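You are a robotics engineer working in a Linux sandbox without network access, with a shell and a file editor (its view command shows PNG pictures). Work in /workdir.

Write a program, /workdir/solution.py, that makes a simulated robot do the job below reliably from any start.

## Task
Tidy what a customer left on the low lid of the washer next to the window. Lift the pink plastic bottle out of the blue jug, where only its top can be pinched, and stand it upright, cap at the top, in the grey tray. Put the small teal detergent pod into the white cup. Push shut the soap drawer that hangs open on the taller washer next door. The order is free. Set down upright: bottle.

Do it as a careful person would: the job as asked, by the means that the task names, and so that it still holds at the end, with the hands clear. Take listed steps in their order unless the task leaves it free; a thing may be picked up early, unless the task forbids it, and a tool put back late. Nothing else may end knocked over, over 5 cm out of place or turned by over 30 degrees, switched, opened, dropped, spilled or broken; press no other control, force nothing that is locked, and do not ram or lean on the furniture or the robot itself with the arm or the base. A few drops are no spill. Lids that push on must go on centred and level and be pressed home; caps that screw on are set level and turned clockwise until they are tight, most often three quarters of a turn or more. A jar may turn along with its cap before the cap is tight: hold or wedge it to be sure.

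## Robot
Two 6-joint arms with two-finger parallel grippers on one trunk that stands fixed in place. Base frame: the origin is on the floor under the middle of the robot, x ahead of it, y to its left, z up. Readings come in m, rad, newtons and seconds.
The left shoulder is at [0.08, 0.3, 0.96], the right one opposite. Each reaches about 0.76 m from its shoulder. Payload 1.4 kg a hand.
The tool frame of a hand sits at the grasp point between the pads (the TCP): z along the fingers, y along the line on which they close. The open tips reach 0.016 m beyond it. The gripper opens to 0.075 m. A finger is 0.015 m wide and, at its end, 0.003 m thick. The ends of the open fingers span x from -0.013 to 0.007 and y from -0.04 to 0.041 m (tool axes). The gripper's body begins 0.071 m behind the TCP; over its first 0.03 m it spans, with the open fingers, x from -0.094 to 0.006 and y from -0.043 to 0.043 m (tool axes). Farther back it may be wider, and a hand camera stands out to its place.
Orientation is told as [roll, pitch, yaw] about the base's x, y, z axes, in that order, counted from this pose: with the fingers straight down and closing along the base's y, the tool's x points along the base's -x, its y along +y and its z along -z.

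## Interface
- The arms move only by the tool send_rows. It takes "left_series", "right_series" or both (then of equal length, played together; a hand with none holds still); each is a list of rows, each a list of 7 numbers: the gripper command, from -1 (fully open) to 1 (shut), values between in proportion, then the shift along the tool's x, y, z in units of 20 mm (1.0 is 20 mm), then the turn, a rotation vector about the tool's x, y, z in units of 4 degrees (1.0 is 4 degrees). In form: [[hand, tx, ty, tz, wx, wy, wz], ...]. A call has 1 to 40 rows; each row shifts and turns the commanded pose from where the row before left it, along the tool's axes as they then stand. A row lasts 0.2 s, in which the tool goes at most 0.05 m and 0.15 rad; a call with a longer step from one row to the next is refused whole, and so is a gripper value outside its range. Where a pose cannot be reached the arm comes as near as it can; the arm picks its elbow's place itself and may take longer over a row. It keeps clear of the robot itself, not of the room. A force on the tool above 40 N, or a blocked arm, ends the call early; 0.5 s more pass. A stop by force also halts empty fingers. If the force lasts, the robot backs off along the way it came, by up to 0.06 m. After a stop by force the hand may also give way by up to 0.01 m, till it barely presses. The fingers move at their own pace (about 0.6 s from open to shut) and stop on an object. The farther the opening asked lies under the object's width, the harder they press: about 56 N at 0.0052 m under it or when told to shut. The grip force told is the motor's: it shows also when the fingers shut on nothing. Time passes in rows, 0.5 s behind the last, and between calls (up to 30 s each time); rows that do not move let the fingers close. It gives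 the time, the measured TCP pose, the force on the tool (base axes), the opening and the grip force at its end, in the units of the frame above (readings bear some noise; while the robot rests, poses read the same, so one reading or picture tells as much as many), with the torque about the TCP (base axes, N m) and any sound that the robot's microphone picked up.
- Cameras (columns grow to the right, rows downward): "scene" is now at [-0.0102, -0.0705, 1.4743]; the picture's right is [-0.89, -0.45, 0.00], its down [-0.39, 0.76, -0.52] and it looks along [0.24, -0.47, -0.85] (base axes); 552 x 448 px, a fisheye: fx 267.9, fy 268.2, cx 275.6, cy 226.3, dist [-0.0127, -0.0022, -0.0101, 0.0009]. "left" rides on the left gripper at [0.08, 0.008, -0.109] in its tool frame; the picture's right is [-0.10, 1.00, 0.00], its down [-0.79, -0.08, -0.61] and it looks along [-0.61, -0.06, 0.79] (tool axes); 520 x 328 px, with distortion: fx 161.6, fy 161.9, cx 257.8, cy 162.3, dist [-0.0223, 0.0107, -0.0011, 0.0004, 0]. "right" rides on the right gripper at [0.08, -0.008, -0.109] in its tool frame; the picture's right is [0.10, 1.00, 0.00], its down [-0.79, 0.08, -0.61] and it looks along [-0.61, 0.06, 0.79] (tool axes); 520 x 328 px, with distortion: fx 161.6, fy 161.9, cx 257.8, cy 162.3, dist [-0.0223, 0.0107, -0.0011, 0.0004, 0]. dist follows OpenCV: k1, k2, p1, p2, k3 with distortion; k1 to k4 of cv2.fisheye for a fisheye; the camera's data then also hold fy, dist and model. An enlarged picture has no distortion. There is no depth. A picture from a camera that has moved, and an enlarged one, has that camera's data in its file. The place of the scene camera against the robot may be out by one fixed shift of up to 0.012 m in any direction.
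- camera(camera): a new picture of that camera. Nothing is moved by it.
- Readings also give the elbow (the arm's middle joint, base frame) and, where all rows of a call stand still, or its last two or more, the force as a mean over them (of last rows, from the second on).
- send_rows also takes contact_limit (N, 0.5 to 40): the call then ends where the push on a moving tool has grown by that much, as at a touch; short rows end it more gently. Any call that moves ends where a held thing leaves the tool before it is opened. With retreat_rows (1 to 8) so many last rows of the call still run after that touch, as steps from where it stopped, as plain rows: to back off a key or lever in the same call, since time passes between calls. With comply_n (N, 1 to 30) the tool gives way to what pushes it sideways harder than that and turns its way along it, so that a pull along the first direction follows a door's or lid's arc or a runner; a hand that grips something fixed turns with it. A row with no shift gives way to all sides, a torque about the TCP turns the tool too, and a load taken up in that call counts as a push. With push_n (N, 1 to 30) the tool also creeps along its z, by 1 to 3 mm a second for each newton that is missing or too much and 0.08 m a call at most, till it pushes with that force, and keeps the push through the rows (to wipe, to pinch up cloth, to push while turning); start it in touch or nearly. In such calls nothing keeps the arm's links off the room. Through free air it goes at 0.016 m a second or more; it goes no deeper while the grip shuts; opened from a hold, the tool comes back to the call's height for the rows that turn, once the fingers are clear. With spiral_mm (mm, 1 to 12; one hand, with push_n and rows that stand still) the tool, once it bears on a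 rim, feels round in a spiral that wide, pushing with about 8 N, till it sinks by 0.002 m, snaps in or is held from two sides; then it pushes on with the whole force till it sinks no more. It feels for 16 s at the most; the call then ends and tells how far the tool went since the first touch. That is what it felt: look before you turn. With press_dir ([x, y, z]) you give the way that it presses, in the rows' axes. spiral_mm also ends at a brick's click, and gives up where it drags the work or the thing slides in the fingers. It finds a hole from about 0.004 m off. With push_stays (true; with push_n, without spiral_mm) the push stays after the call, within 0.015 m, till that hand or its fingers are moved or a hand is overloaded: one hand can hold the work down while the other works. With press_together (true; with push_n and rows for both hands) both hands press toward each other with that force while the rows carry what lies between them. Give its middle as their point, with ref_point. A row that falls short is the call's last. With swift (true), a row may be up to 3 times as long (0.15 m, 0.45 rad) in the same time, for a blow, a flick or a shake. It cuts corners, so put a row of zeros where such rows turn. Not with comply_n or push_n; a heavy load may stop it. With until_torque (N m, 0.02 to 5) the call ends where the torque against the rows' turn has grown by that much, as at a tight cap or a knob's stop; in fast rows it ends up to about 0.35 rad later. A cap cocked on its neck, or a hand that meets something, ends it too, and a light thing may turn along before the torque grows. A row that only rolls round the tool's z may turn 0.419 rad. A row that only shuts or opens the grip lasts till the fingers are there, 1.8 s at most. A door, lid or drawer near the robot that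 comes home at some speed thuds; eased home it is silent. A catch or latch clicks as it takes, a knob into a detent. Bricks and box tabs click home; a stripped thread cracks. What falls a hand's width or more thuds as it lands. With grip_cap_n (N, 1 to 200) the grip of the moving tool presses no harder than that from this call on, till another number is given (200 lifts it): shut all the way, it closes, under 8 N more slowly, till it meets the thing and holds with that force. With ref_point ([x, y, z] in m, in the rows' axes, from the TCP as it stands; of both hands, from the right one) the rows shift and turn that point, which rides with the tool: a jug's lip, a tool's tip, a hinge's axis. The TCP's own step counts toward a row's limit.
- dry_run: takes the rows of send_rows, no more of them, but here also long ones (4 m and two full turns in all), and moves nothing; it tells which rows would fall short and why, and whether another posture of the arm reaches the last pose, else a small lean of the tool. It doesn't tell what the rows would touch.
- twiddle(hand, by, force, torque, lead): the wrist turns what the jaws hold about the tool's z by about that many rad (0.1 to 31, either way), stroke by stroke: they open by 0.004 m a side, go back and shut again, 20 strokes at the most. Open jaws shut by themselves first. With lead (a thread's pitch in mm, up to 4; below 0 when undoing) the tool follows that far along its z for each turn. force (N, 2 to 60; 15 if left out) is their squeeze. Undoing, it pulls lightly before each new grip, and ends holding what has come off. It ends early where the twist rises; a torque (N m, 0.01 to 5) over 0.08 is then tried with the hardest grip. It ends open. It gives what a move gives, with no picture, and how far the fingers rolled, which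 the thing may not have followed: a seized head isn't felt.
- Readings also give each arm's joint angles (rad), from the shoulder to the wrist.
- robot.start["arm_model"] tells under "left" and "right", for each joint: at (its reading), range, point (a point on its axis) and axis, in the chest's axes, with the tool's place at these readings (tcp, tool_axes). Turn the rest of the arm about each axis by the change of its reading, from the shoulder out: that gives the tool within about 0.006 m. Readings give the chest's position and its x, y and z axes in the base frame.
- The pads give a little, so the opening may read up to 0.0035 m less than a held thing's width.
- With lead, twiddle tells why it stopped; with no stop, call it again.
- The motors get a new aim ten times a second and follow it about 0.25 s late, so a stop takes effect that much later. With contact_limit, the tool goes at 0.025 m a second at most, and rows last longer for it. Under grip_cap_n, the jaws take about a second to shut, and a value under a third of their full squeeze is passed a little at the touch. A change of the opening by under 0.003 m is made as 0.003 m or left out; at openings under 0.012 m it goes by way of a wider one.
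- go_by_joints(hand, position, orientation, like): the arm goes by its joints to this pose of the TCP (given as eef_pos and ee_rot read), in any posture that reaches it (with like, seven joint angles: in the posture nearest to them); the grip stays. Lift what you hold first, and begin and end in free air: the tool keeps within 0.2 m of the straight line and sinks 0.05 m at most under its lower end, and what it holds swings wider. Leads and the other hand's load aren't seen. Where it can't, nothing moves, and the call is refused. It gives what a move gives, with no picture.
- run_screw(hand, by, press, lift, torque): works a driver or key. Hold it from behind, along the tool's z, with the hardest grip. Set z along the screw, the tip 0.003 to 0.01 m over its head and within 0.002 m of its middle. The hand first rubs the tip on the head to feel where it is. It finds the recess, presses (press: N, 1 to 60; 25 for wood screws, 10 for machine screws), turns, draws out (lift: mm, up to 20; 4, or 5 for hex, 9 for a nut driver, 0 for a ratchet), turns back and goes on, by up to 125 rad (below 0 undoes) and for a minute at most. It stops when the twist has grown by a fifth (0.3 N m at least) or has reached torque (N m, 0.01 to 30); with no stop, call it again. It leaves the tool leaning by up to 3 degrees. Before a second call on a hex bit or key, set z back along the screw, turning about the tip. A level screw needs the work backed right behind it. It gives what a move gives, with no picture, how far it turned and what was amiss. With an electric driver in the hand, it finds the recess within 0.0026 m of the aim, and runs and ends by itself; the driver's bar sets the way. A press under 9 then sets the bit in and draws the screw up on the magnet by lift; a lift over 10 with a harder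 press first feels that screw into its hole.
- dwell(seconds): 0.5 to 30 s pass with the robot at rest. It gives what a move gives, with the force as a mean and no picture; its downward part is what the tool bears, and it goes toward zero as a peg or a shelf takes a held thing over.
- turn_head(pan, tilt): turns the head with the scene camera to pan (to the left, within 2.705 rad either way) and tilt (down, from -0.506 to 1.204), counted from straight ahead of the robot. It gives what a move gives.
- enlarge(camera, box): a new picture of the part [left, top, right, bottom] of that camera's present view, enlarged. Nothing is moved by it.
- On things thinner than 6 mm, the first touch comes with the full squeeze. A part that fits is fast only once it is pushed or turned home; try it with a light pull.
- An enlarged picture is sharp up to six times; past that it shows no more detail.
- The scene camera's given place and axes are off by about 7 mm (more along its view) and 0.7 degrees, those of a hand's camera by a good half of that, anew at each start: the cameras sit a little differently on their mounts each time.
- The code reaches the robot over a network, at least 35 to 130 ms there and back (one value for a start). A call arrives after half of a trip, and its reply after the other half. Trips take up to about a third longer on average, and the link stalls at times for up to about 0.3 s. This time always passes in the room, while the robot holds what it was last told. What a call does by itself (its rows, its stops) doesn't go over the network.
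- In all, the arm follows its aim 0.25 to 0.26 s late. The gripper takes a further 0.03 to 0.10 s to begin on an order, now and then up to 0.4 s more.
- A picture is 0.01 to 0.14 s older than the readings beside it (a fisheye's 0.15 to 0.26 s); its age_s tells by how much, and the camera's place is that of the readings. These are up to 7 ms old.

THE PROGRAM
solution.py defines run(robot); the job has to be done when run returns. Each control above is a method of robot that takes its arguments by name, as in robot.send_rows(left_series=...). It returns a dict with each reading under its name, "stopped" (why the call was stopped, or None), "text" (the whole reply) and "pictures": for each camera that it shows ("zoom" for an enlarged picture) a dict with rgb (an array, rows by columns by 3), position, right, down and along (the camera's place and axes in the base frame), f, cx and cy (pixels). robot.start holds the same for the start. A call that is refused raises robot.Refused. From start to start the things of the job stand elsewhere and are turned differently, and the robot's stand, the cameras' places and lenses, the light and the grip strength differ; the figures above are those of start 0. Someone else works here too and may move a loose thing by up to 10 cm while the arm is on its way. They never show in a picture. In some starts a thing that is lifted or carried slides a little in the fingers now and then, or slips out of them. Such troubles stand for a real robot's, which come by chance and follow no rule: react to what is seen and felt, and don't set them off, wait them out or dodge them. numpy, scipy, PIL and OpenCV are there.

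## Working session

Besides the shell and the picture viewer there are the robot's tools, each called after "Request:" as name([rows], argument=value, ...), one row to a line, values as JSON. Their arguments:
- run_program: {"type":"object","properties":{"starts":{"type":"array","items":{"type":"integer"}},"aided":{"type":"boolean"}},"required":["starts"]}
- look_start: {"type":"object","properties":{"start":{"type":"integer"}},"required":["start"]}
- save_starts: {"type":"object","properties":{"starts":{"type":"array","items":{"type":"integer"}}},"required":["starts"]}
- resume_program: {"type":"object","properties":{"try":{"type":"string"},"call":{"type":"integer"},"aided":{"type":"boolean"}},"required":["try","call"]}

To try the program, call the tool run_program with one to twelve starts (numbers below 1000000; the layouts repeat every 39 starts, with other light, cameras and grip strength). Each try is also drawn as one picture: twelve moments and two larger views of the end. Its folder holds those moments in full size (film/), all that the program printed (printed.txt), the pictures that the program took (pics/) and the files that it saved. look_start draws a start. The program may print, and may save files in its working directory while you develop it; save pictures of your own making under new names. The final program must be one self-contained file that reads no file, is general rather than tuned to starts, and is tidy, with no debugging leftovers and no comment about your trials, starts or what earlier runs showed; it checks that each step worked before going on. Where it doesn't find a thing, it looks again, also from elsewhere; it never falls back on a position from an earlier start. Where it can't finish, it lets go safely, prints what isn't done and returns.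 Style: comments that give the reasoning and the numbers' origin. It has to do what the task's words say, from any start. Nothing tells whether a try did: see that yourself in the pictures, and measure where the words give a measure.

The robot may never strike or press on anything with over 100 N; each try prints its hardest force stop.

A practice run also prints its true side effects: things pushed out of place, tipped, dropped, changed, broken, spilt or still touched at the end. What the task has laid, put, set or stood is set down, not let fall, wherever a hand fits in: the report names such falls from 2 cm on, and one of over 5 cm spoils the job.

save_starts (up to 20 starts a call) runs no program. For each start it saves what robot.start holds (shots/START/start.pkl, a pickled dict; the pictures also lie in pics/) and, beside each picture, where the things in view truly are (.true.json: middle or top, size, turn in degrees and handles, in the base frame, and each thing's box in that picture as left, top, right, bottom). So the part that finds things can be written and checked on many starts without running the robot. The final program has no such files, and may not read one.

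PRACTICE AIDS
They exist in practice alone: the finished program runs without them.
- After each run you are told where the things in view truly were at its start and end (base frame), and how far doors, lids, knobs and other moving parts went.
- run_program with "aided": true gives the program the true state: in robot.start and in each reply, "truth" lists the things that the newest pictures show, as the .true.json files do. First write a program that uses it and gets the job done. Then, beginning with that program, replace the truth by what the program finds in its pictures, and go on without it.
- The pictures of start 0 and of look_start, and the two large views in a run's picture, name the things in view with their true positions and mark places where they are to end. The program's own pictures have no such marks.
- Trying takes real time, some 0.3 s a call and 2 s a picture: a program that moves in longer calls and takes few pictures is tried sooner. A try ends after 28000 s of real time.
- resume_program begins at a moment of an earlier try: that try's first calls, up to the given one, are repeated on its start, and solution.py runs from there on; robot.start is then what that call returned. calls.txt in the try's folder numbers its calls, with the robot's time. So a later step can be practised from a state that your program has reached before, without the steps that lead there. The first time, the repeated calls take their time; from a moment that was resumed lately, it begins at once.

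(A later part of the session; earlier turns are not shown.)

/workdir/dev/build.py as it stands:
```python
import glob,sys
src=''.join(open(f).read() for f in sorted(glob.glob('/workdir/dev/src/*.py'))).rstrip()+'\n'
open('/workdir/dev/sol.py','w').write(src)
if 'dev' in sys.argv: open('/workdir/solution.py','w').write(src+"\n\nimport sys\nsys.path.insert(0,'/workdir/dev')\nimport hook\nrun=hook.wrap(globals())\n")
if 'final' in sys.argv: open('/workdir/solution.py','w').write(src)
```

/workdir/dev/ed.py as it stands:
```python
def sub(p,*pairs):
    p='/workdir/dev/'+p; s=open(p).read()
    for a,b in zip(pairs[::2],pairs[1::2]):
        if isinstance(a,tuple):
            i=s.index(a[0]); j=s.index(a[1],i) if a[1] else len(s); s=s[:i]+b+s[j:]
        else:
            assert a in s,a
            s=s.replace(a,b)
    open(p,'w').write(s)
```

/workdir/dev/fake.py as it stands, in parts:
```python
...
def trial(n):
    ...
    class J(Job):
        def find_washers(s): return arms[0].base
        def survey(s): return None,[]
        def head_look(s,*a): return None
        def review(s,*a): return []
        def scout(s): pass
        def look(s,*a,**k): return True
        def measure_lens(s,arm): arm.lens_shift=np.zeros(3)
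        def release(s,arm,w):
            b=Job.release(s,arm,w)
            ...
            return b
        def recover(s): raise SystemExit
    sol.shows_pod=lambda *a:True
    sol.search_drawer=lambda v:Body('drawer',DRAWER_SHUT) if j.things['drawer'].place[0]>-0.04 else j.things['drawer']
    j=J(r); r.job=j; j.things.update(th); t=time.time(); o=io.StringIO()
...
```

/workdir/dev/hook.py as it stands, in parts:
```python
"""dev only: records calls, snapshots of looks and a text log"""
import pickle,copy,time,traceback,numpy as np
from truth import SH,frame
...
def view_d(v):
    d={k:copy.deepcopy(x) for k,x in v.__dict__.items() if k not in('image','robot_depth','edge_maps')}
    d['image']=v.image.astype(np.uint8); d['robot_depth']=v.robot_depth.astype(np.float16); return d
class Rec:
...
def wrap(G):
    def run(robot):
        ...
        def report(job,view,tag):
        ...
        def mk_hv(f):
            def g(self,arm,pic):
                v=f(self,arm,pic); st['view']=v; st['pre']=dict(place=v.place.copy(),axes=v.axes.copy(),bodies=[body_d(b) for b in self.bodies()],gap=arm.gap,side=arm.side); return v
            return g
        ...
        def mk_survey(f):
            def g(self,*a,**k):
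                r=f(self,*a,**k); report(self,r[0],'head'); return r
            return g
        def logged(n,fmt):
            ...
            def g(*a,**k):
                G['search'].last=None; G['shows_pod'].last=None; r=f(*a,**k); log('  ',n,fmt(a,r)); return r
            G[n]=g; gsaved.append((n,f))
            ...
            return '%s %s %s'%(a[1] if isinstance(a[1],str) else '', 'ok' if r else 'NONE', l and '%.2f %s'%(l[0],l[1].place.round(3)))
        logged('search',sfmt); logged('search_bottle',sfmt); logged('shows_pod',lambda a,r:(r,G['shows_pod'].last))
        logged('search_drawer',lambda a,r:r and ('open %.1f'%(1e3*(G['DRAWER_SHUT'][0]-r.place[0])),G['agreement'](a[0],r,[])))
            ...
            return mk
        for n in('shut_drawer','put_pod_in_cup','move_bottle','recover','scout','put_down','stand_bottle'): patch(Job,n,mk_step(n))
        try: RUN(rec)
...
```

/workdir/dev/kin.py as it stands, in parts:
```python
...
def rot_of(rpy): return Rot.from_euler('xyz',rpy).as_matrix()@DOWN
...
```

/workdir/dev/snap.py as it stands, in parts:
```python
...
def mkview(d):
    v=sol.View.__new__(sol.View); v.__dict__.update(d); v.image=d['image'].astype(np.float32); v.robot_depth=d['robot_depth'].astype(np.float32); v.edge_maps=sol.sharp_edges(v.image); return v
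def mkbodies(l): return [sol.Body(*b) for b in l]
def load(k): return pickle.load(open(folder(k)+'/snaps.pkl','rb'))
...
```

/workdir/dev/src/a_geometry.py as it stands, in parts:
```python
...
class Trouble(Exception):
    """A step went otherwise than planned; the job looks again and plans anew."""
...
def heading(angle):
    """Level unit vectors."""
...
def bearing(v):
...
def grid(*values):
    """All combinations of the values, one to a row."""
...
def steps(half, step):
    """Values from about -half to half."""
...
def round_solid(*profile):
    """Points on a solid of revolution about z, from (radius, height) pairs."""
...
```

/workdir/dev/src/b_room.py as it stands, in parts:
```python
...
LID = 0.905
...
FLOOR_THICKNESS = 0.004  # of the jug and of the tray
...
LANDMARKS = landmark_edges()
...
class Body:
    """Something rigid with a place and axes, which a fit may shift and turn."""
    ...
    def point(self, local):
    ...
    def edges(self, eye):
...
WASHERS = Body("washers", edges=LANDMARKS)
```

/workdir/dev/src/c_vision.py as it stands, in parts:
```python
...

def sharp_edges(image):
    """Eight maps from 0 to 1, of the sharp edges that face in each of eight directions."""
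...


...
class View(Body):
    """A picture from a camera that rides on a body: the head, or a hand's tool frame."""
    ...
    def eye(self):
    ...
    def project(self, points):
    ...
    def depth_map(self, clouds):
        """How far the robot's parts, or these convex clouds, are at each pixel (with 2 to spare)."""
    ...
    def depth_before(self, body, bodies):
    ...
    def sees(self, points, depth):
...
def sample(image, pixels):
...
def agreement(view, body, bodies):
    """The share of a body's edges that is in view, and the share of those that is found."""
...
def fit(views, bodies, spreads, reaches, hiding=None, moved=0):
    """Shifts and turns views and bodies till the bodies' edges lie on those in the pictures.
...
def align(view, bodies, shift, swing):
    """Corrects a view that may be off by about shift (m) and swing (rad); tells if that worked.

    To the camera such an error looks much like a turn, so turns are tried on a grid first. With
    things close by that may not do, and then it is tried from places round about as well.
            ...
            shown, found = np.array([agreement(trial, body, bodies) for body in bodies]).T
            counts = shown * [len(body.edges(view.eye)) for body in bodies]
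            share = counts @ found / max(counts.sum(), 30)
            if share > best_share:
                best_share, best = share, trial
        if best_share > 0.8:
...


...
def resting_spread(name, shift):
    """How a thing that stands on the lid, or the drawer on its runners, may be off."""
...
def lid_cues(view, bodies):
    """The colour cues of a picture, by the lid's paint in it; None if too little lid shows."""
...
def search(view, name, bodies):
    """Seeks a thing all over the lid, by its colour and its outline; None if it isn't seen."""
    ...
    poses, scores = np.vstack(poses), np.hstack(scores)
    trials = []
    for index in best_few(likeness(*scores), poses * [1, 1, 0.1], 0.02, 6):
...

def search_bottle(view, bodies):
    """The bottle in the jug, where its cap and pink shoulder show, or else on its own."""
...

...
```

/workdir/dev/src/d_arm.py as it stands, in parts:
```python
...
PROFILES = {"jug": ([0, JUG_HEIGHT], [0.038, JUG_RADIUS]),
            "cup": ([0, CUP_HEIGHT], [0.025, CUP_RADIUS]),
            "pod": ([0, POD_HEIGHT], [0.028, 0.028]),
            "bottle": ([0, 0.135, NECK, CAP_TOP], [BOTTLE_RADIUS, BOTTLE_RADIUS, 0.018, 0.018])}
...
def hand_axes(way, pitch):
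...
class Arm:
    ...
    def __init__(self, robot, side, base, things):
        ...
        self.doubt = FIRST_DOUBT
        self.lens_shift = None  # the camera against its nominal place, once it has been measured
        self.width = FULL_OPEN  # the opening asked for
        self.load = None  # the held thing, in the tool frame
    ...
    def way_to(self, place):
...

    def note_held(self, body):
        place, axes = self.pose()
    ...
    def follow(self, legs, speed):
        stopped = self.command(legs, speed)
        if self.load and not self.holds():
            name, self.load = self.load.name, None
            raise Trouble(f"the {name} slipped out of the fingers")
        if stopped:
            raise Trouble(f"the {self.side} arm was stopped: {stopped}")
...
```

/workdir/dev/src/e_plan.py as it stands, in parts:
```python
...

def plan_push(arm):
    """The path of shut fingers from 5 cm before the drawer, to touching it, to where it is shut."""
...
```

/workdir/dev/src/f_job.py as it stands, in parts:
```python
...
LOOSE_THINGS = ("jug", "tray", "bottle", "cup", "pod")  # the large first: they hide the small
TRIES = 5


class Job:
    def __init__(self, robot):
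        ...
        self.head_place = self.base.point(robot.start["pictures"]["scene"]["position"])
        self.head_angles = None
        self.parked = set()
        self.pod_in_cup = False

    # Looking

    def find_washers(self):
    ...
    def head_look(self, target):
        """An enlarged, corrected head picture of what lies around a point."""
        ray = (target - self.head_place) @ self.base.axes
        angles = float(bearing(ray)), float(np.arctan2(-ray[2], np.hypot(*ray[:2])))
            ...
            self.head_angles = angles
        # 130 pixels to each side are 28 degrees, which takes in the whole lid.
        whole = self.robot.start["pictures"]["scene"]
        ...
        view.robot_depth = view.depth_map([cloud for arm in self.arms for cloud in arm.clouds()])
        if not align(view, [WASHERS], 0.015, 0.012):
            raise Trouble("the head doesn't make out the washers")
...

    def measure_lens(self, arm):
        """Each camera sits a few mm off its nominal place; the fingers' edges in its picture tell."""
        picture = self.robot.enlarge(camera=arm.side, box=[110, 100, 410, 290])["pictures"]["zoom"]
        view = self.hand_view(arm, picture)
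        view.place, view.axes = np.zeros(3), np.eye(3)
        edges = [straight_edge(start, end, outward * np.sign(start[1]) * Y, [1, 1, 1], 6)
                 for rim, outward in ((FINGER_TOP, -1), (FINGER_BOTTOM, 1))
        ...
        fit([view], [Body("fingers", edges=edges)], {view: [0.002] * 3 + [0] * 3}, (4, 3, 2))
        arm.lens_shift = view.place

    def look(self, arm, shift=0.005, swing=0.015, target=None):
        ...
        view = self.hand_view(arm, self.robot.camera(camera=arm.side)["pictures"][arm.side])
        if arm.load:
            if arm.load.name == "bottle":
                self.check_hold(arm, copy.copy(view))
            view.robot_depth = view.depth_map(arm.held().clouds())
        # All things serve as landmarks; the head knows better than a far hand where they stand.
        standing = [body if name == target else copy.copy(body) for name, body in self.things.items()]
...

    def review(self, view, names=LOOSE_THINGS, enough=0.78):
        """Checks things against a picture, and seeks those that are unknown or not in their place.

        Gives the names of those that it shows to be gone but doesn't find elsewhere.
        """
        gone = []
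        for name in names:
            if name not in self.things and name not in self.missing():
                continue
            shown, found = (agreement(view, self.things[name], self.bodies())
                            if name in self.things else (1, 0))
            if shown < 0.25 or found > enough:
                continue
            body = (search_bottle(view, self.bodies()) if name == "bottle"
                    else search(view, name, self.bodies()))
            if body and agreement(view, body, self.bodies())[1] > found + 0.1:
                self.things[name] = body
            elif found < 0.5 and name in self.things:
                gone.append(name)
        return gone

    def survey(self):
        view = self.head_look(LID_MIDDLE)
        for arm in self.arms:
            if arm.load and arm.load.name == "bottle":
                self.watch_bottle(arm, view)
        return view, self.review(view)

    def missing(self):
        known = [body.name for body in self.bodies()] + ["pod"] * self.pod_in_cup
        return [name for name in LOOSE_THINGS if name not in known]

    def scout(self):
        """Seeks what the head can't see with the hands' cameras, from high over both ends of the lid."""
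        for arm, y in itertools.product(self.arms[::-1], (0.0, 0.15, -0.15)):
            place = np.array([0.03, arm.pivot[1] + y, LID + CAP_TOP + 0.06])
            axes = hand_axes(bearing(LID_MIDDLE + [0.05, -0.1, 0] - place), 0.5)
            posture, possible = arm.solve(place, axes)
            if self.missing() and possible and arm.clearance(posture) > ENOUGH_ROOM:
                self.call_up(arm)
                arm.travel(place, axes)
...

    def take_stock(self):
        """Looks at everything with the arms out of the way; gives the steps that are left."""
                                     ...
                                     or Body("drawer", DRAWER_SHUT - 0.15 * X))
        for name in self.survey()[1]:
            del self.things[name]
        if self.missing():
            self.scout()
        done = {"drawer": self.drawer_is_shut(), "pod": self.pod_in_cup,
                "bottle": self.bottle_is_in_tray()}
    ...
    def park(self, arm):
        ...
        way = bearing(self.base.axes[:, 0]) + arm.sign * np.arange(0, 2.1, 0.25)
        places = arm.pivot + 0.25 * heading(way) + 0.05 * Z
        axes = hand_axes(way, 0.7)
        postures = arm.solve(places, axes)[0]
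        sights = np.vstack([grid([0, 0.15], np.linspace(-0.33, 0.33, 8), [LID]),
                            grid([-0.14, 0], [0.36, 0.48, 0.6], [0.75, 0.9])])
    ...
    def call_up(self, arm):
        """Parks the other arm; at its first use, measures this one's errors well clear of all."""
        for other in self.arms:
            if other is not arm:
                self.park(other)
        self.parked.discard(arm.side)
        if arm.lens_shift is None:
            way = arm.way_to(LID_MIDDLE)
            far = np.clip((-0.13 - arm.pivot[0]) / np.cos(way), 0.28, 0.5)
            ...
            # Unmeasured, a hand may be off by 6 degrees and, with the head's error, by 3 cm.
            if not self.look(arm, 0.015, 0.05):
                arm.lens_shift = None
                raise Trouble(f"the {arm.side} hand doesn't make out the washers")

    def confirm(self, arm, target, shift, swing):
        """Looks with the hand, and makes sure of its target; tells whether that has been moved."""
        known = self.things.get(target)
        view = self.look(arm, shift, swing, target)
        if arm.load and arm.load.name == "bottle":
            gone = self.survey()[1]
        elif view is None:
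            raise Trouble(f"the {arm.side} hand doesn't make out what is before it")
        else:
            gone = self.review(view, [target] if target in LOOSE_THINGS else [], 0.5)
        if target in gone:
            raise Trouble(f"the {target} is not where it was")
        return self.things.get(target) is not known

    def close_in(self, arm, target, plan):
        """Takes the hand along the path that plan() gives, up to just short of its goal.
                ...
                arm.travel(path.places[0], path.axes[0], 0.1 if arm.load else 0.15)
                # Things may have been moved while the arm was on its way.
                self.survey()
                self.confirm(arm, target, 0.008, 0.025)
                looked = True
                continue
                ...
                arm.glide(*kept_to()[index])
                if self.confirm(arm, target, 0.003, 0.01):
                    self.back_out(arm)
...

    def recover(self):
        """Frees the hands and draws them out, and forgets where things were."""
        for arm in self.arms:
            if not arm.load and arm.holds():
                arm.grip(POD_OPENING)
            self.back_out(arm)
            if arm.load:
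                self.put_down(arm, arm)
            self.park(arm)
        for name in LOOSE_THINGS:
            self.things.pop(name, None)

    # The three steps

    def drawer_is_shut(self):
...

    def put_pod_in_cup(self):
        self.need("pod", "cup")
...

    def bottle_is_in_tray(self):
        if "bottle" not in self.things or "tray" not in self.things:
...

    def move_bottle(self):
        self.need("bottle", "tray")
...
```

```bash
cd /workdir/dev; df -h /workdir | tail -1; cp -r src src_012; cat > e1.py <<'E'
from ed import sub
sub('src/c_vision.py',
'''            counts = shown * [len(body.edges(view.eye)) for body in bodies]
            share''','''            counts = shown * [len(body.edges(view.eye)) for body in bodies]
            # A loose thing that doesn't show at all may have been moved, so it counts for less.
            counts[1:] *= np.where(found[1:] < GONE, 0.25, 1)
            share''',
'''    """Corrects a view that may be off by about shift (m) and swing (rad); tells if that worked.

    To the camera''','''    """Corrects a view that may be off by about shift (m) and swing (rad); tells if that worked.

    The washers come first among the bodies. To the camera''',
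'''def sharp_edges(image):''','''GONE = 0.3  # chance edges match up to this share of an outline where nothing stands


def sharp_edges(image):''',
('def search_bottle(view, bodies):',None),'''def through_mouth(view, vessel, colour, bodies):
    """The share of a vessel's mouth through which a thing's colour shows; NaN if it is hidden."""
    heights, radii = PROFILES[vessel.name]
    mouth = vessel.point(round_solid(*grid(radii[-1] * np.array([0.2, 0.4, 0.55, 0.7]), heights[-1:])))
    cues, seen = lid_cues(view, bodies), view.sees(mouth, view.depth_before(vessel, bodies))
    if cues is None or seen.mean() < 0.5:
        return np.nan
    return sample(cues[colour], view.project(mouth[seen])).mean()


def search_bottle(view, bodies):
    """The bottle in the jug, whose blue inside it then hides, or else on its own."""
    others = [body for body in bodies if body.name != "bottle"]
    for jug in others:
        if jug.name == "jug" and through_mouth(view, jug, "jug", others) < 0.5:
            bottle = Body("bottle", jug.point(FLOOR_THICKNESS * Z))
            fit([view], [bottle], {bottle: resting_spread("bottle", 0.002)}, (4, 3), others)
            if agreement(view, bottle, others)[1] > GONE:
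                return bottle
    return search(view, "bottle", others)

''')
sub('src/d_arm.py',
'''        self.lens_shift = None  # the camera against its nominal place, once it has been measured
''','''        self.lens_shift = np.zeros(3)  # of the camera from its nominal place
        self.measured = False  # whether a look has told these yet
''',
'''        stopped = self.command(legs, speed)
        if self.load and not self.holds():''','''        stopped = self.command(legs, speed)
        # The soft pod's giving way in the grip is taken for its loss, once.
        if stopped and "left the tool" in stopped and self.holds():
            stopped = self.command(legs, speed)
        if self.load and not self.holds():''',
'''    def note_held(self''','''    def carries(self, name):
        return self.load is not None and self.load.name == name

    def note_held(self''')
sub('src/e_plan.py',
'''def plan_push(arm):''','''def plan_vantage(arm, view, spot):
    """The pose from which the hand's camera looks down on a spot best; its view is in the tool frame.

    A rolled hand holds the camera out to the side, which gets it 15 cm farther than beneath the hand.
    """
    way = arm.way_to(spot) - bearing(arm.base.axes[:, 0])
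    postures = grid(way + steps(0.3, 0.1), np.arange(-0.4, 1.1, 0.2), np.arange(0.4, 2.1, 0.27),
                    np.arange(1.9, 2.9, 0.15), [0], steps(1.8, 0.6))
    places, axes = arm.pose(postures)

    def hidden(points):
        return 1 - view.sees((points - places[:, None]) @ axes, view.robot_depth).mean(1)

    sight = places + axes @ view.mount_place - spot
    penalty = (0.05 * np.maximum(np.arccos(unit(sight)[:, 2]), 0.2) + 0.002 * np.abs(postures[:, 5])
               + 0.5 * (sight[:, 2] - 0.28) ** 2 + 0.05 * hidden(spot + round_solid((0.03, 0.08))[::6])
               + 0.01 * hidden(spot + round_solid((0.1, 0))[::4]) + 0.01 * hidden(LANDMARKS[::20, :3]))
    return arm.best_path(places[:, None], axes[:, None], penalty)


def plan_push(arm):''')
sub('src/f_job.py',
'''        self.head_angles = None
''','''        self.head_target = self.head_pose = None
''',
('''        ray = (target - self.head_place) @ self.base.axes''','''        # 130 pixels'''),
'''        if not np.array_equal(target, self.head_target):
            ray = (target - self.head_place) @ self.base.axes
            self.robot.turn_head(pan=float(bearing(ray)), tilt=float(np.arcsin(-unit(ray)[2])))
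            self.head_target, self.head_pose = target, None
''',
('''        if not align(view, [WASHERS], 0.015, 0.012):''','''    def measure_lens'''),
'''        # The head is only turned with the arms drawn in, when most of the landmarks show.
        if self.head_pose is None:
            if not align(view, [WASHERS], 0.015, 0.012):
                raise Trouble("the head doesn't make out the washers")
            self.head_pose = view.place, view.axes
        view.place, view.axes = self.head_pose
        return view

    def hand_view(self, arm, picture):
        """A hand's new picture, in its tool frame."""
        view = View(picture, *arm.read_pose)
        view.place, view.axes = np.zeros(3), np.eye(3)
        view.mount_place += arm.lens_shift
        return view

''',
'''        view = self.hand_view(arm, picture)
        view.place, view.axes = np.zeros(3), np.eye(3)
''','''        view = self.hand_view(arm, picture)
''',
'''        arm.lens_shift = view.place
''','''        arm.lens_shift = arm.lens_shift + view.place
''',
('''        if arm.load:
            if arm.load.name == "bottle":''','''        # All things serve'''),
'''        view.robot_depth = view.depth_map(arm.hand_clouds())
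        self.tool_views[arm] = copy.copy(view)
        if arm.carries("bottle"):
            self.check_hold(arm, view)
        if arm.load:
            view.robot_depth = view.depth_map(arm.load.clouds())
        view.place, view.axes = arm.pose()
''',
'''        self.parked = set()
''','''        self.tool_views = {}  # the last view of each hand that has been put to work
        self.parked = set()
''',
'''        view.place, view.axes = np.zeros(3), np.eye(3)
        trials = []''','''        trials = []''',
('''    def review(self''','''    def take_stock'''),
'''    def review(self, view, names=LOOSE_THINGS, enough=0.78):
        """Checks things against a picture, and seeks those that are unknown or not in their place."""
        for name in names:
            if name not in self.things and name not in self.missing():
                continue
            shown, found = (agreement(view, self.things[name], self.bodies())
                            if name in self.things else (1, 0))
            if shown < 0.25 or found > enough:
                continue
            body = (search_bottle(view, self.bodies()) if name == "bottle"
                    else search(view, name, self.bodies()))
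            if body and agreement(view, body, self.bodies())[1] > found + 0.1:
                self.things[name] = body
            elif not body and found < GONE:
                self.things.pop(name, None)
        if "pod" in self.missing() and "cup" in self.things:
            # From straight above the pod fills a third of the mouth, from 25 degrees aside a sixth.
            self.pod_in_cup = through_mouth(view, self.things["cup"], "pod", self.bodies()) > 0.05

    def survey(self):
        view = self.head_look(LID_MIDDLE)
        for arm in self.arms:
            if arm.carries("bottle"):
                self.watch_bottle(arm, view)
        self.review(view)

    def missing(self):
        known = [body.name for body in self.bodies()] + ["pod"] * bool(self.pod_in_cup)
        return [name for name in LOOSE_THINGS if name not in known]

    def look_down(self, spot):
        """Seeks what is missing with the nearest free hand's camera, from above a spot."""
        arm = min(self.arms, key=lambda arm: (arm.carries("bottle"), np.linalg.norm(spot - arm.pivot)))
        self.call_up(arm)
        path = plan_vantage(arm, self.tool_views[arm], spot)
        if path.places is not None:
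            arm.travel(path.places[0], path.axes[0])
            view = self.look(arm, 0.008, 0.025)
            if view:
                self.review(view, enough=GONE)

    def scout(self):
        """Looks into the cup and behind the things; the head then sees what the parked arm hid."""
        if "pod" in self.missing() and "cup" in self.things:
            self.look_down(self.things["cup"].place)
        for y in (-0.22, 0.0, 0.22):
            if self.missing():
                self.look_down(np.array([0.14, y, LID]))
                self.survey()

''',
'''        for name in self.survey()[1]:
            del self.things[name]
        if self.missing():
            self.scout()
''','''        self.survey()
        self.scout()
''',
'''        places = arm.pivot + 0.25 * heading(way) + 0.05 * Z
        axes = hand_axes(way, 0.7)
        postures = arm.solve(places, axes)[0]
''','''        places, axes = arm.pivot + 0.25 * heading(way) + 0.05 * Z, hand_axes(way, 0.7)
        if arm.carries("bottle"):
            places, axes = upright_pose(arm.load, places + 0.13 * heading(way), way)
        postures = arm.solve(places, axes)[0]
''',
'''        if arm.lens_shift is None:
''','''        if not arm.measured:
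''',
('''            if not self.look(arm, 0.015, 0.05):''','''    def close_in'''),
'''            if not self.look(arm, 0.015, 0.05):
                raise Trouble(f"the {arm.side} hand doesn't make out the washers")
            arm.measured = True

    def confirm(self, arm, target, after_travel=False):
        """Makes sure of the hand's pose and of what is around it; tells if anything was moved."""
        known = dict(self.things)
        if after_travel or arm.carries("bottle"):
            self.survey()
        view = self.look(arm, *((0.008, 0.025) if after_travel else (0.003, 0.01)), target)
        if view is None and not arm.carries("bottle"):
            raise Trouble(f"the {arm.side} hand doesn't make out what is before it")
        if view and target != "drawer":
            self.review(view, [name for name in LOOSE_THINGS if name in known], GONE + 0.1)
        self.need(*known)
        return any(self.things[name] is not body for name, body in known.items())

''',
'''                # Things may have been moved while the arm was on its way.
                self.survey()
                self.confirm(arm, target, 0.008, 0.025)
''','''                self.confirm(arm, target, after_travel=True)
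''',
'self.confirm(arm, target, 0.003, 0.01)','self.confirm(arm, target)',
('''    def recover(self):''','''    # The three steps'''),
'''    def recover(self):
        """Lets go of anything that was gripped amiss, and draws the hands out from among the things."""
        for arm in self.arms:
            if not arm.load and arm.holds():
                arm.grip(POD_OPENING)
            self.back_out(arm)

    def carrier(self):
        return next((arm for arm in self.arms if arm.load), None)

    def other(self, arm):
        return self.arms[1 - self.arms.index(arm)]

''',
'''        for other in self.arms:
            if other is not arm:
                self.park(other)
''','''        self.park(self.other(arm))
''',
('''    def put_pod_in_cup(self):''','''    def bottle_is_in_tray'''),
'''    def fetch_pod(self):
        self.need("pod")
        grasps = {arm: plan_pod_grasp(arm, self.things["pod"]).worth for arm in self.arms}
        arm = max(self.arms, key=lambda arm: (min(grasps[arm], plan_pod_release(arm).worth), grasps[arm]))
        self.call_up(arm)
        arm.grip(POD_OPENING)
        self.take(arm, "pod", self.close_in(arm, "pod", lambda: plan_pod_grasp(arm, self.things["pod"])))
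        return arm

    def put_pod_in_cup(self):
        self.need("cup")
        arm = self.carrier() or self.fetch_pod()
        self.call_up(arm)
        if plan_pod_release(arm).places is None:
            self.put_down(arm, self.other(arm))
        else:
            self.release(arm, self.close_in(arm, "cup", lambda: plan_pod_release(arm)))
            self.look_down(self.things["cup"].place)

''',
('''    def move_bottle(self):''',None),
'''    def fetch_bottle(self):
        self.need("bottle")
        options = [(arm, lambda: tray_spots(self.things)) for arm in self.arms]
        worths = [plan_bottle(arm, *spots()).worth for arm, spots in options]
        # Where no arm reaches both the bottle and the tray well, one sets it down for the other.
        if max(worths) < 0.008:
            options += [(arm, lambda taker=self.other(arm): free_spots(self.things, taker))
                        for arm in self.arms]
            worths += [plan_bottle(arm, *spots()).worth - 0.012 for arm, spots in options[2:]]
        arm, spots = options[np.argmax(worths)]
        self.call_up(arm)
        arm.grip(CAP_OPENING)
        self.take(arm, "bottle", self.close_in(arm, "bottle", lambda: plan_bottle(arm, *spots())))
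        self.confirm(arm, None)
        return arm

    def move_bottle(self):
        self.need("tray")
        arm = self.carrier() or self.fetch_bottle()
        self.call_up(arm)
        if plan_lowering(arm, *tray_spots(self.things)).worth < 0.002:
            self.put_down(arm, self.other(arm))
        else:
            self.stand_bottle(arm, "tray", lambda: tray_spots(self.things))

    def advance(self):
        """Takes stock and does one step; tells whether there was one left to try."""
        self.recover()
        self.left = self.take_stock()
        names = [name for name in self.left if self.tried[name] < TRIES]
        arm = self.carrier()
        if arm and arm.load.name not in names:
            self.call_up(arm)
            self.put_down(arm, arm)
        elif names:
            # A step that has failed waits its turn: another may clear its way.
            name = arm.load.name if arm else min(names, key=self.tried.__getitem__)
            self.tried[name] += 1
            {"drawer": self.shut_drawer, "pod": self.put_pod_in_cup, "bottle": self.move_bottle}[name]()
        return bool(arm or names)

    def work(self):
        for arm in self.arms:
            way = arm.way_to(arm.pose()[0])
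            arm.glide(arm.pivot + 0.25 * heading(way) + 0.05 * Z, hand_axes(way, 0.7), 0.15, 0.02)
        for _ in range(len(self.left) * TRIES + 3):
            try:
                if not self.advance():
                    break
            except Trouble as trouble:
                print(f"Looking again: {trouble}.")
        self.recover()
        for arm in self.arms:
            self.park(arm)


def run(robot):
    job = None
    try:
        job = Job(robot)
        job.work()
    except (Trouble, robot.Refused) as trouble:
        print(f"Giving up: {trouble}.")
    left = job.left if job else STEPS
    print("Not done: " + ", ".join(left) if left else "All done.")
''',
'''TRIES = 5
''','''STEPS, TRIES = ("drawer", "pod", "bottle"), 5
''',
'''        self.pod_in_cup = False

''','''        self.pod_in_cup = False
        self.left, self.tried = STEPS, collections.Counter()

''')
sub('hook.py',
'''r=f(self,*a,**k); report(self,r[0],'head'); return r''','''r=f(self,*a,**k); report(self,st['head'],'head'); return r''',
''' G['shows_pod'].last=None;''','',
'''logged('shows_pod',lambda a,r:(r,G['shows_pod'].last))''','''logged('through_mouth',lambda a,r:'%s %.2f slant %.0f'%(a[2],r,np.degrees(np.arccos(G['unit'](a[0].eye-a[1].place)[2]))))''',
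''''put_down','stand_bottle\'''',''''put_down','stand_bottle','look_down\'''',
''''recover','scout',''','',
'''d['robot_depth']=v.robot_depth.astype(np.float16)''','''d['robot_depth']=zlib.compress(v.robot_depth.astype(np.float16).tobytes(),1)''',
'import pickle,','import zlib,pickle,',
'''st['pre']=dict(place=v.place.copy(),axes=v.axes.copy(),''','''st['pre']=dict(place=arm.pose()[0],axes=arm.pose()[1],''')
sub('snap.py',"v.robot_depth=d['robot_depth'].astype(np.float32)","v.robot_depth=(np.frombuffer(zlib.decompress(d['robot_depth']),np.float16).reshape(v.image.shape[:2]) if isinstance(d['robot_depth'],bytes) else d['robot_depth']).astype(np.float32)",'import pickle,','import zlib,pickle,')
sub('fake.py',
'''        def survey(s): return None,[]''','''        def survey(s): return None''',
'''        def review(s,*a): return []
        def scout(s): pass
        def look(s,*a,**k): return True
        def measure_lens(s,arm): arm.lens_shift=np.zeros(3)
''','''        def review(s,*a,**k): return []
        def scout(s): pass
        def look(s,arm,*a,**k):
            v=View(r.start['pictures'][arm.side],r.start[arm.side+'_eef_pos'],rot_of(r.start[arm.side+'_ee_rot'])); v.place,v.axes=np.zeros(3),np.eye(3); v.robot_depth=v.depth_map(arm.hand_clouds()); s.tool_views[arm]=v; s.la=arm; return True
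        def look_down(s,spot):
            Job.look_down(s,spot); s.pod_in_cup=True; p,A=s.la.pose(); d=p+A@s.tool_views[s.la].mount_place-spot; print('slant %.0f h %.2f roll %.1f'%(np.degrees(np.arccos(unit(d)[2])),d[2],s.la.posture[5]))
        def measure_lens(s,arm): pass
''',
'''        def recover(s): raise SystemExit
    sol.shows_pod=lambda *a:True
''','')
E
python e1.py && python build.py && OMP_NUM_THREADS=1 timeout 560 python -W ignore fake.py 0 1 4 11 18 25 33 35
```

```text
/dev/vda        252G  1.8G   80G   3% /
 0 113s  53 calls cpu  4 low 0.028 right close_in bottle  tilt  4 slant 6 h 0.29 roll -1.8; None; 
 1 113s  53 calls cpu  3 low 0.029 right close_in bottle  tilt  0 slant 12 h 0.29 roll -1.2; None; 
 4 113s  53 calls cpu  4 low 0.028 right close_in bottle  tilt  3 slant 5 h 0.29 roll -1.8; None; 
11 116s  53 calls cpu  5 low 0.024 left close_in          tilt  8 slant 12 h 0.30 roll -1.8; None; 
18 149s  71 calls cpu  8 low 0.028 left close_in bottle   tilt  6 slant 14 h 0.30 roll -1.8; None; 
25 116s  53 calls cpu  4 low 0.026 right look_down        tilt  0 slant 15 h 0.30 roll -1.8; None; 
33 126s  55 calls cpu  8 low 0.020 left close_in bottle   tilt 14 slant 10 h 0.30 roll -1.8; None; 
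35  87s  44 calls cpu  5 low 0.025 left close_in          tilt  8 Looking again: the left arm has no way to the pod.; Looking again: the left arm has no way to the pod.; Looking again: the left arm has no way to the pod.; Looking again: the left arm has no way to the pod.; Looking again: the left arm has no way to the pod.; None; 
```

```bash
cd /workdir/dev; cat > e2.py <<'E'
from ed import sub
sub('src/e_plan.py','[:, 2]), 0.2) + 0.002 * np.abs','[:, 2]), 0.3) + 0.003 * np.abs')
sub('src/f_job.py',
'''        arm, spots = options[np.argmax(worths)]
''','''        arm, spots = options[np.argmax(worths)]
        hand_over = np.argmax(worths) >= 2
''',
'''        self.confirm(arm, None)
        return arm
''','''        self.confirm(arm, None)
        return hand_over
''',
'''    def fetch_bottle(self):
''','''    def fetch_bottle(self):
        """Lifts the bottle; tells whether it is to be set down for the other arm."""
''',
'''        arm = self.carrier() or self.fetch_bottle()
        self.call_up(arm)
        if plan_lowering(arm, *tray_spots(self.things)).worth < 0.002:
''','''        hand_over = not self.carrier() and self.fetch_bottle()
        arm = self.carrier()
        self.call_up(arm)
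        if hand_over or plan_lowering(arm, *tray_spots(self.things)).places is None:
''')
E
python e2.py; python build.py dev; cat > v2.py <<'E'
from u3 import *
for s in range(39):
    th,(L,R)=world(s)
    if 'pod' not in th: print(s,'no pod'); continue
    p=th['pod']; path=plan_pod_grasp(R,p)
    if path.worth<0.008:
        print(s,'pod',p.place[:2],'yaw %.0f'%np.degrees(bearing(p.axes[:,0])),'jug',th['jug'].place[:2]-p.place[:2],'cup',th['cup'].place[:2]-p.place[:2],'R dist %.3f way %.0f'%(np.linalg.norm((p.place-R.pivot)[:2]),np.degrees(R.way_to(p.place))),desc(R,path))
E
python v2.py
```

```text
1 no pod
4 pod [ 0.136 -0.181] yaw 53 jug [-0.013  0.111] cup [-0.116  0.023] R dist 0.635 way -2 -4/p 48/s 28
8 pod [ 0.141 -0.103] yaw 38 jug [-0.018  0.15 ] cup [-0.113 -0.025] R dist 0.637 way -2 -4/p 45/s-20
11 pod [ 0.146 -0.123] yaw 174 jug [-0.023  0.113] cup [-0.013 -0.078] R dist 0.661 way -0  3/p 51/s -8
12 pod [ 0.142 -0.079] yaw 55 jug [-0.018  0.099] cup [-0.082 -0.222] R dist 0.634 way 9  7/p 48/s 32
14 no pod
30 no pod
31 no pod
35 pod [ 0.142 -0.119] yaw -11 jug [-0.019  0.088] cup [-0.03  -0.119] R dist 0.664 way 1     --     
```

Request:
run_program(starts=[0,11,16,2], aided=true)

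```text
start 0: the program ran to its end; ended at 304 s after 182 calls; force stops 0; side effects: none; picture: runs/013_start0/film.png
truly, at the start (base frame, m): opened softener bottle middle [0.379, -0.652, 1.008], turned -129.0 degrees; counter catch tray middle [0.481, -0.464, 0.935], turned -80.0 degrees; detergent pod middle [0.282, -0.766, 0.914], turned -93.0 degrees; dosing cup middle [0.189, -0.81, 0.948], turned -132.0 degrees; washer 3 soap drawer middle [0.551, -0.168, 0.794], slid to 0.1 (shut 0.0, open 0.15); washer 3 stop key middle [0.671, -0.101, 0.934], slid to -0.0 (shut 0.0, open 0.003); wringer drip jug middle [0.379, -0.652, 0.97], turned -129.0 degrees; washer 4 quick key middle [0.679, -0.548, 0.964], slid to -0.0 (shut 0.0, open 0.003); washer 4 gentle key middle [0.701, -0.522, 0.964], slid to -0.0 (shut 0.0, open 0.003); washer 4 rinse key middle [0.657, -0.574, 0.964], slid to -0.0 (shut 0.0, open 0.003); washer 4 door middle [0.324, -0.525, 0.572], turned to 0.0 degrees (shut 0.0, open 92.0); washer 3 start key middle [0.703, -0.063, 0.934], slid to -0.0 (shut 0.0, open 0.003); washer 4 cold key middle [0.683, -0.551, 0.996], slid to -0.0 (shut 0.0, open 0.003); washer 4 warm key middle [0.705, -0.525, 0.996], slid to -0.0 (shut 0.0, open 0.003); washer 4 hot key middle [0.726, -0.499, 0.996], slid to -0.0 (shut 0.0, open 0.003); lid middle [0.379, -0.652, 1.099], turned -129.0 degrees
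truly, at the end (base frame, m): opened softener bottle middle [0.5, -0.459, 1.008], turned -100.0 degrees; counter catch tray middle [0.481, -0.464, 0.935], turned -80.0 degrees; detergent pod middle [0.189, -0.813, 0.991]; dosing cup middle [0.189, -0.81, 0.948], turned -132.0 degrees; washer 3 soap drawer middle [0.628, -0.231, 0.794], slid to 0.0 (shut 0.0, open 0.15); washer 4 soap drawer middle [0.192, -0.765, 0.794], slid to 0.0 (shut 0.0, open 0.15); wringer drip jug middle [0.379, -0.651, 0.97], turned -129.0 degrees; lid middle [0.5, -0.459, 1.099], turned -100.0 degrees
truly, parts that move: washer 3 soap drawer slides from 0 (shut) to 150 (open) mm: 100 at the start, -0 to 100 on the way, 0 at the end; washer 3 stop key slides from 0 (shut) to 3 (open) mm: -0 at the start, -0 to -0 on the way, -0 at the end; washer 4 quick key slides from 0 (shut) to 3 (open) mm: -0 at the start, -0 to -0 on the way, -0 at the end; washer 4 gentle key slides from 0 (shut) to 3 (open) mm: -0 at the start, -0 to -0 on the way, -0 at the end; washer 4 rinse key slides from 0 (shut) to 3 (open) mm: -0 at the start, -0 to -0 on the way, -0 at the end; washer 4 door turns from 0 (shut) to 92 (open) degrees: 0 at the start, 0 to 0 on the way, 0 at the end; washer 3 start key slides from 0 (shut) to 3 (open) mm: -0 at the start, -0 to -0 on the way, -0 at the end; washer 4 cold key slides from 0 (shut) to 3 (open) mm: -0 at the start, -0 to -0 on the way, -0 at the end
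Looking again: not found: cup.
All done.

start 11: the program ran to its end; ended at 212 s after 158 calls; force stops 0; side effects: none; picture: runs/013_start11/film.png
truly, at the start (base frame, m): opened softener bottle middle [0.688, -0.144, 1.008], turned -86.0 degrees; counter catch tray middle [0.714, 0.061, 0.935], turned 23.0 degrees; detergent pod middle [0.719, -0.255, 0.914], turned 178.0 degrees; dosing cup middle [0.711, -0.334, 0.948], turned 159.0 degrees; washer 3 soap drawer middle [0.485, 0.274, 0.794], slid to 0.1 (shut 0.0, open 0.15); washer 3 stop key middle [0.527, 0.404, 0.934], slid to -0.0 (shut 0.0, open 0.003); washer 3 start key middle [0.524, 0.454, 0.934], slid to -0.0 (shut 0.0, open 0.003); washer 4 soap drawer middle [0.632, -0.408, 0.794], slid to 0.0 (shut 0.0, open 0.15); wringer drip jug middle [0.688, -0.144, 0.97], turned -86.0 degrees; washer 4 door middle [0.565, -0.142, 0.572], turned to 0.0 degrees (shut 0.0, open 92.0); lid middle [0.688, -0.144, 1.099], turned -86.0 degrees; washer 3 door middle [0.517, 0.547, 0.572], turned to 0.0 degrees (shut 0.0, open 112.0)
truly, at the end (base frame, m): opened softener bottle middle [0.71, 0.035, 1.008], turned -73.0 degrees; counter catch tray middle [0.714, 0.061, 0.935], turned 23.0 degrees; detergent pod middle [0.716, -0.336, 0.93]; dosing cup middle [0.714, -0.336, 0.948], turned 157.0 degrees; washer 3 soap drawer middle [0.585, 0.281, 0.794], slid to -0.0 (shut 0.0, open 0.15); washer 3 start key middle [0.524, 0.454, 0.934], slid to -0.0 (shut 0.0, open 0.003); washer 3 stop key middle [0.527, 0.404, 0.934], slid to -0.0 (shut 0.0, open 0.003); washer 3 rinse key middle [0.514, 0.579, 0.927], slid to -0.0 (shut 0.0, open 0.003); washer 3 cold key middle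 [0.517, 0.613, 0.959], slid to -0.0 (shut 0.0, open 0.003); washer 3 quick key middle [0.512, 0.613, 0.927], slid to -0.0 (shut 0.0, open 0.003); washer 3 warm key middle [0.515, 0.647, 0.959], slid to -0.0 (shut 0.0, open 0.003); washer 3 gentle key middle [0.509, 0.647, 0.927], slid to -0.0 (shut 0.0, open 0.003); washer 3 hot key middle [0.512, 0.681, 0.959], slid to -0.0 (shut 0.0, open 0.003); washer 3 normal key middle [0.507, 0.681, 0.927], slid to -0.0 (shut 0.0, open 0.003); washer 4 soap drawer middle [0.632, -0.408, 0.794], slid to 0.0 (shut 0.0, open 0.15); washer 3 vault lock middle [0.533, 0.796, 0.93], turned to 0.0 degrees (shut 0.0, open 90.0)
truly, parts that move: washer 3 soap drawer slides from 0 (shut) to 150 (open) mm: 100 at the start, -0 to 100 on the way, -0 at the end; washer 3 stop key slides from 0 (shut) to 3 (open) mm: -0 at the start, -0 to -0 on the way, -0 at the end; washer 3 start key slides from 0 (shut) to 3 (open) mm: -0 at the start, -0 to -0 on the way, -0 at the end; washer 4 soap drawer slides from 0 (shut) to 150 (open) mm: 0 at the start, 0 to 0 on the way, 0 at the end; washer 4 door turns from 0 (shut) to 92 (open) degrees: 0 at the start, 0 to 0 on the way, 0 at the end; washer 3 door turns from 0 (shut) to 112 (open) degrees: 0 at the start, 0 to 0 on the way, 0 at the end; washer 3 rinse key slides from 0 (shut) to 3 (open) mm: -0 at the start, -0 to -0 on the way, -0 at the end; washer 3 cold key slides from 0 (shut) to 3 (open) mm: -0 at the start, -0 to -0 on the way, -0 at the end
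Looking again: the left arm has no way to the pod.
All done.

start 16: the program ran to its end; ended at 255 s after 164 calls; force stops 0; side effects: none; picture: runs/013_start16/film.png
truly, at the start (base frame, m): opened softener bottle middle [0.523, -0.517, 1.008], turned -129.0 degrees; counter catch tray middle [0.672, -0.318, 0.935], turned -104.0 degrees; detergent pod middle [0.486, -0.637, 0.914], turned -98.0 degrees; dosing cup middle [0.303, -0.665, 0.948], turned -119.0 degrees; washer 3 soap drawer middle [0.681, -0.049, 0.794], slid to 0.1 (shut 0.0, open 0.15); washer 4 soap drawer middle [0.323, -0.647, 0.794], slid to 0.0 (shut 0.0, open 0.15); wringer drip jug middle [0.523, -0.517, 0.97], turned -129.0 degrees; lid middle [0.523, -0.517, 1.099], turned -129.0 degrees
truly, at the end (base frame, m): opened softener bottle middle [0.659, -0.308, 1.008], turned -105.0 degrees; counter catch tray middle [0.672, -0.318, 0.935], turned -104.0 degrees; dosing cup middle [0.294, -0.658, 0.948], turned -121.0 degrees; washer 3 soap drawer middle [0.758, -0.112, 0.794], slid to 0.0 (shut 0.0, open 0.15); washer 4 soap drawer middle [0.323, -0.647, 0.794], slid to 0.0 (shut 0.0, open 0.15); wringer drip jug middle [0.523, -0.515, 0.97], turned -129.0 degrees
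truly, parts that move: washer 3 soap drawer slides from 0 (shut) to 150 (open) mm: 100 at the start, -0 to 100 on the way, 0 at the end; washer 4 soap drawer slides from 0 (shut) to 150 (open) mm: 0 at the start, 0 to 0 on the way, 0 at the end; washer 4 stop key slides from 0 (shut) to 3 (open) mm: -0 at the start, -0 to -0 on the way, -0 at the end; washer 4 start key slides from 0 (shut) to 3 (open) mm: -0 at the start, -0 to -0 on the way, -0 at the end; washer 4 vault lock turns from 0 (shut) to 90 (open) degrees: 0 at the start, 0 to 0 on the way, 0 at the end; washer 4 coin vault slides from 0 (shut) to 160 (open) mm: 0 at the start, 0 to 0 on the way, 0 at the end; washer 4 rinse key slides from 0 (shut) to 3 (open) mm: -0 at the start, -0 to -0 on the way, -0 at the end; washer 4 cold key slides from 0 (shut) to 3 (open) mm: -0 at the start, -0 to -0 on the way, -0 at the end
All done.

start 2: the program ran to its end; ended at 213 s after 153 calls; force stops 0; side effects: none; picture: runs/013_start2/film.png
truly, at the start (base frame, m): opened softener bottle middle [0.688, -0.144, 1.008], turned -87.0 degrees; counter catch tray middle [0.633, 0.095, 0.935], turned -77.0 degrees; detergent pod middle [0.689, -0.291, 0.914], turned 57.0 degrees; dosing cup middle [0.605, -0.396, 0.948], turned -33.0 degrees; washer 3 soap drawer middle [0.493, 0.3, 0.794], slid to 0.1 (shut 0.0, open 0.15); washer 3 stop key middle [0.539, 0.429, 0.934], slid to -0.0 (shut 0.0, open 0.003); washer 3 start key middle [0.536, 0.479, 0.934], slid to -0.0 (shut 0.0, open 0.003); washer 4 soap drawer middle [0.625, -0.385, 0.794], slid to 0.0 (shut 0.0, open 0.15); wringer drip jug middle [0.688, -0.144, 0.97], turned -87.0 degrees; lid middle [0.688, -0.144, 1.099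], turned -87.0 degrees; washer 4 door middle [0.563, -0.117, 0.572], turned to 0.0 degrees (shut 0.0, open 92.0); washer 3 door middle [0.532, 0.572, 0.572], turned to 0.0 degrees (shut 0.0, open 112.0)
truly, at the end (base frame, m): opened softener bottle middle [0.625, 0.093, 1.008], turned -66.0 degrees; counter catch tray middle [0.633, 0.095, 0.935], turned -77.0 degrees; dosing cup middle [0.6, -0.394, 0.948], turned -33.0 degrees; washer 3 soap drawer middle [0.593, 0.304, 0.794], slid to -0.0 (shut 0.0, open 0.15); washer 3 start key middle [0.536, 0.479, 0.934], slid to -0.0 (shut 0.0, open 0.003); washer 3 stop key middle [0.539, 0.429, 0.934], slid to -0.0 (shut 0.0, open 0.003); washer 3 rinse key middle [0.529, 0.604, 0.927], slid to -0.0 (shut 0.0, open 0.003); washer 3 cold key middle [0.533, 0.638, 0.959], slid to -0.0 (shut 0.0, open 0.003); washer 3 quick key middle [0.528, 0.638, 0.927], slid to -0.0 (shut 0.0, open 0.003); washer 3 warm key middle [0.531, 0.672, 0.959], slid to -0.0 (shut 0.0, open 0.003); washer 3 gentle key middle [0.526, 0.672, 0.927], slid to -0.0 (shut 0.0, open 0.003); washer 3 hot key middle [0.53, 0.706, 0.959], slid to -0.0 (shut 0.0, open 0.003); washer 3 normal key middle [0.525, 0.706, 0.927], slid to -0.0 (shut 0.0, open 0.003); washer 4 soap drawer middle [0.625, -0.385, 0.794], slid to 0.0 (shut 0.0, open 0.15)
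truly, parts that move: washer 3 soap drawer slides from 0 (shut) to 150 (open) mm: 100 at the start, -0 to 100 on the way, -0 at the end; washer 3 stop key slides from 0 (shut) to 3 (open) mm: -0 at the start, -0 to -0 on the way, -0 at the end; washer 3 start key slides from 0 (shut) to 3 (open) mm: -0 at the start, -0 to -0 on the way, -0 at the end; washer 4 soap drawer slides from 0 (shut) to 150 (open) mm: 0 at the start, 0 to 0 on the way, 0 at the end; washer 4 door turns from 0 (shut) to 92 (open) degrees: 0 at the start, 0 to 0 on the way, 0 at the end; washer 3 door turns from 0 (shut) to 112 (open) degrees: 0 at the start, 0 to 0 on the way, 0 at the end; washer 3 rinse key slides from 0 (shut) to 3 (open) mm: -0 at the start, -0 to -0 on the way, -0 at the end; washer 3 cold key slides from 0 (shut) to 3 (open) mm: -0 at the start, -0 to -0 on the way, -0 at the end
All done.
```

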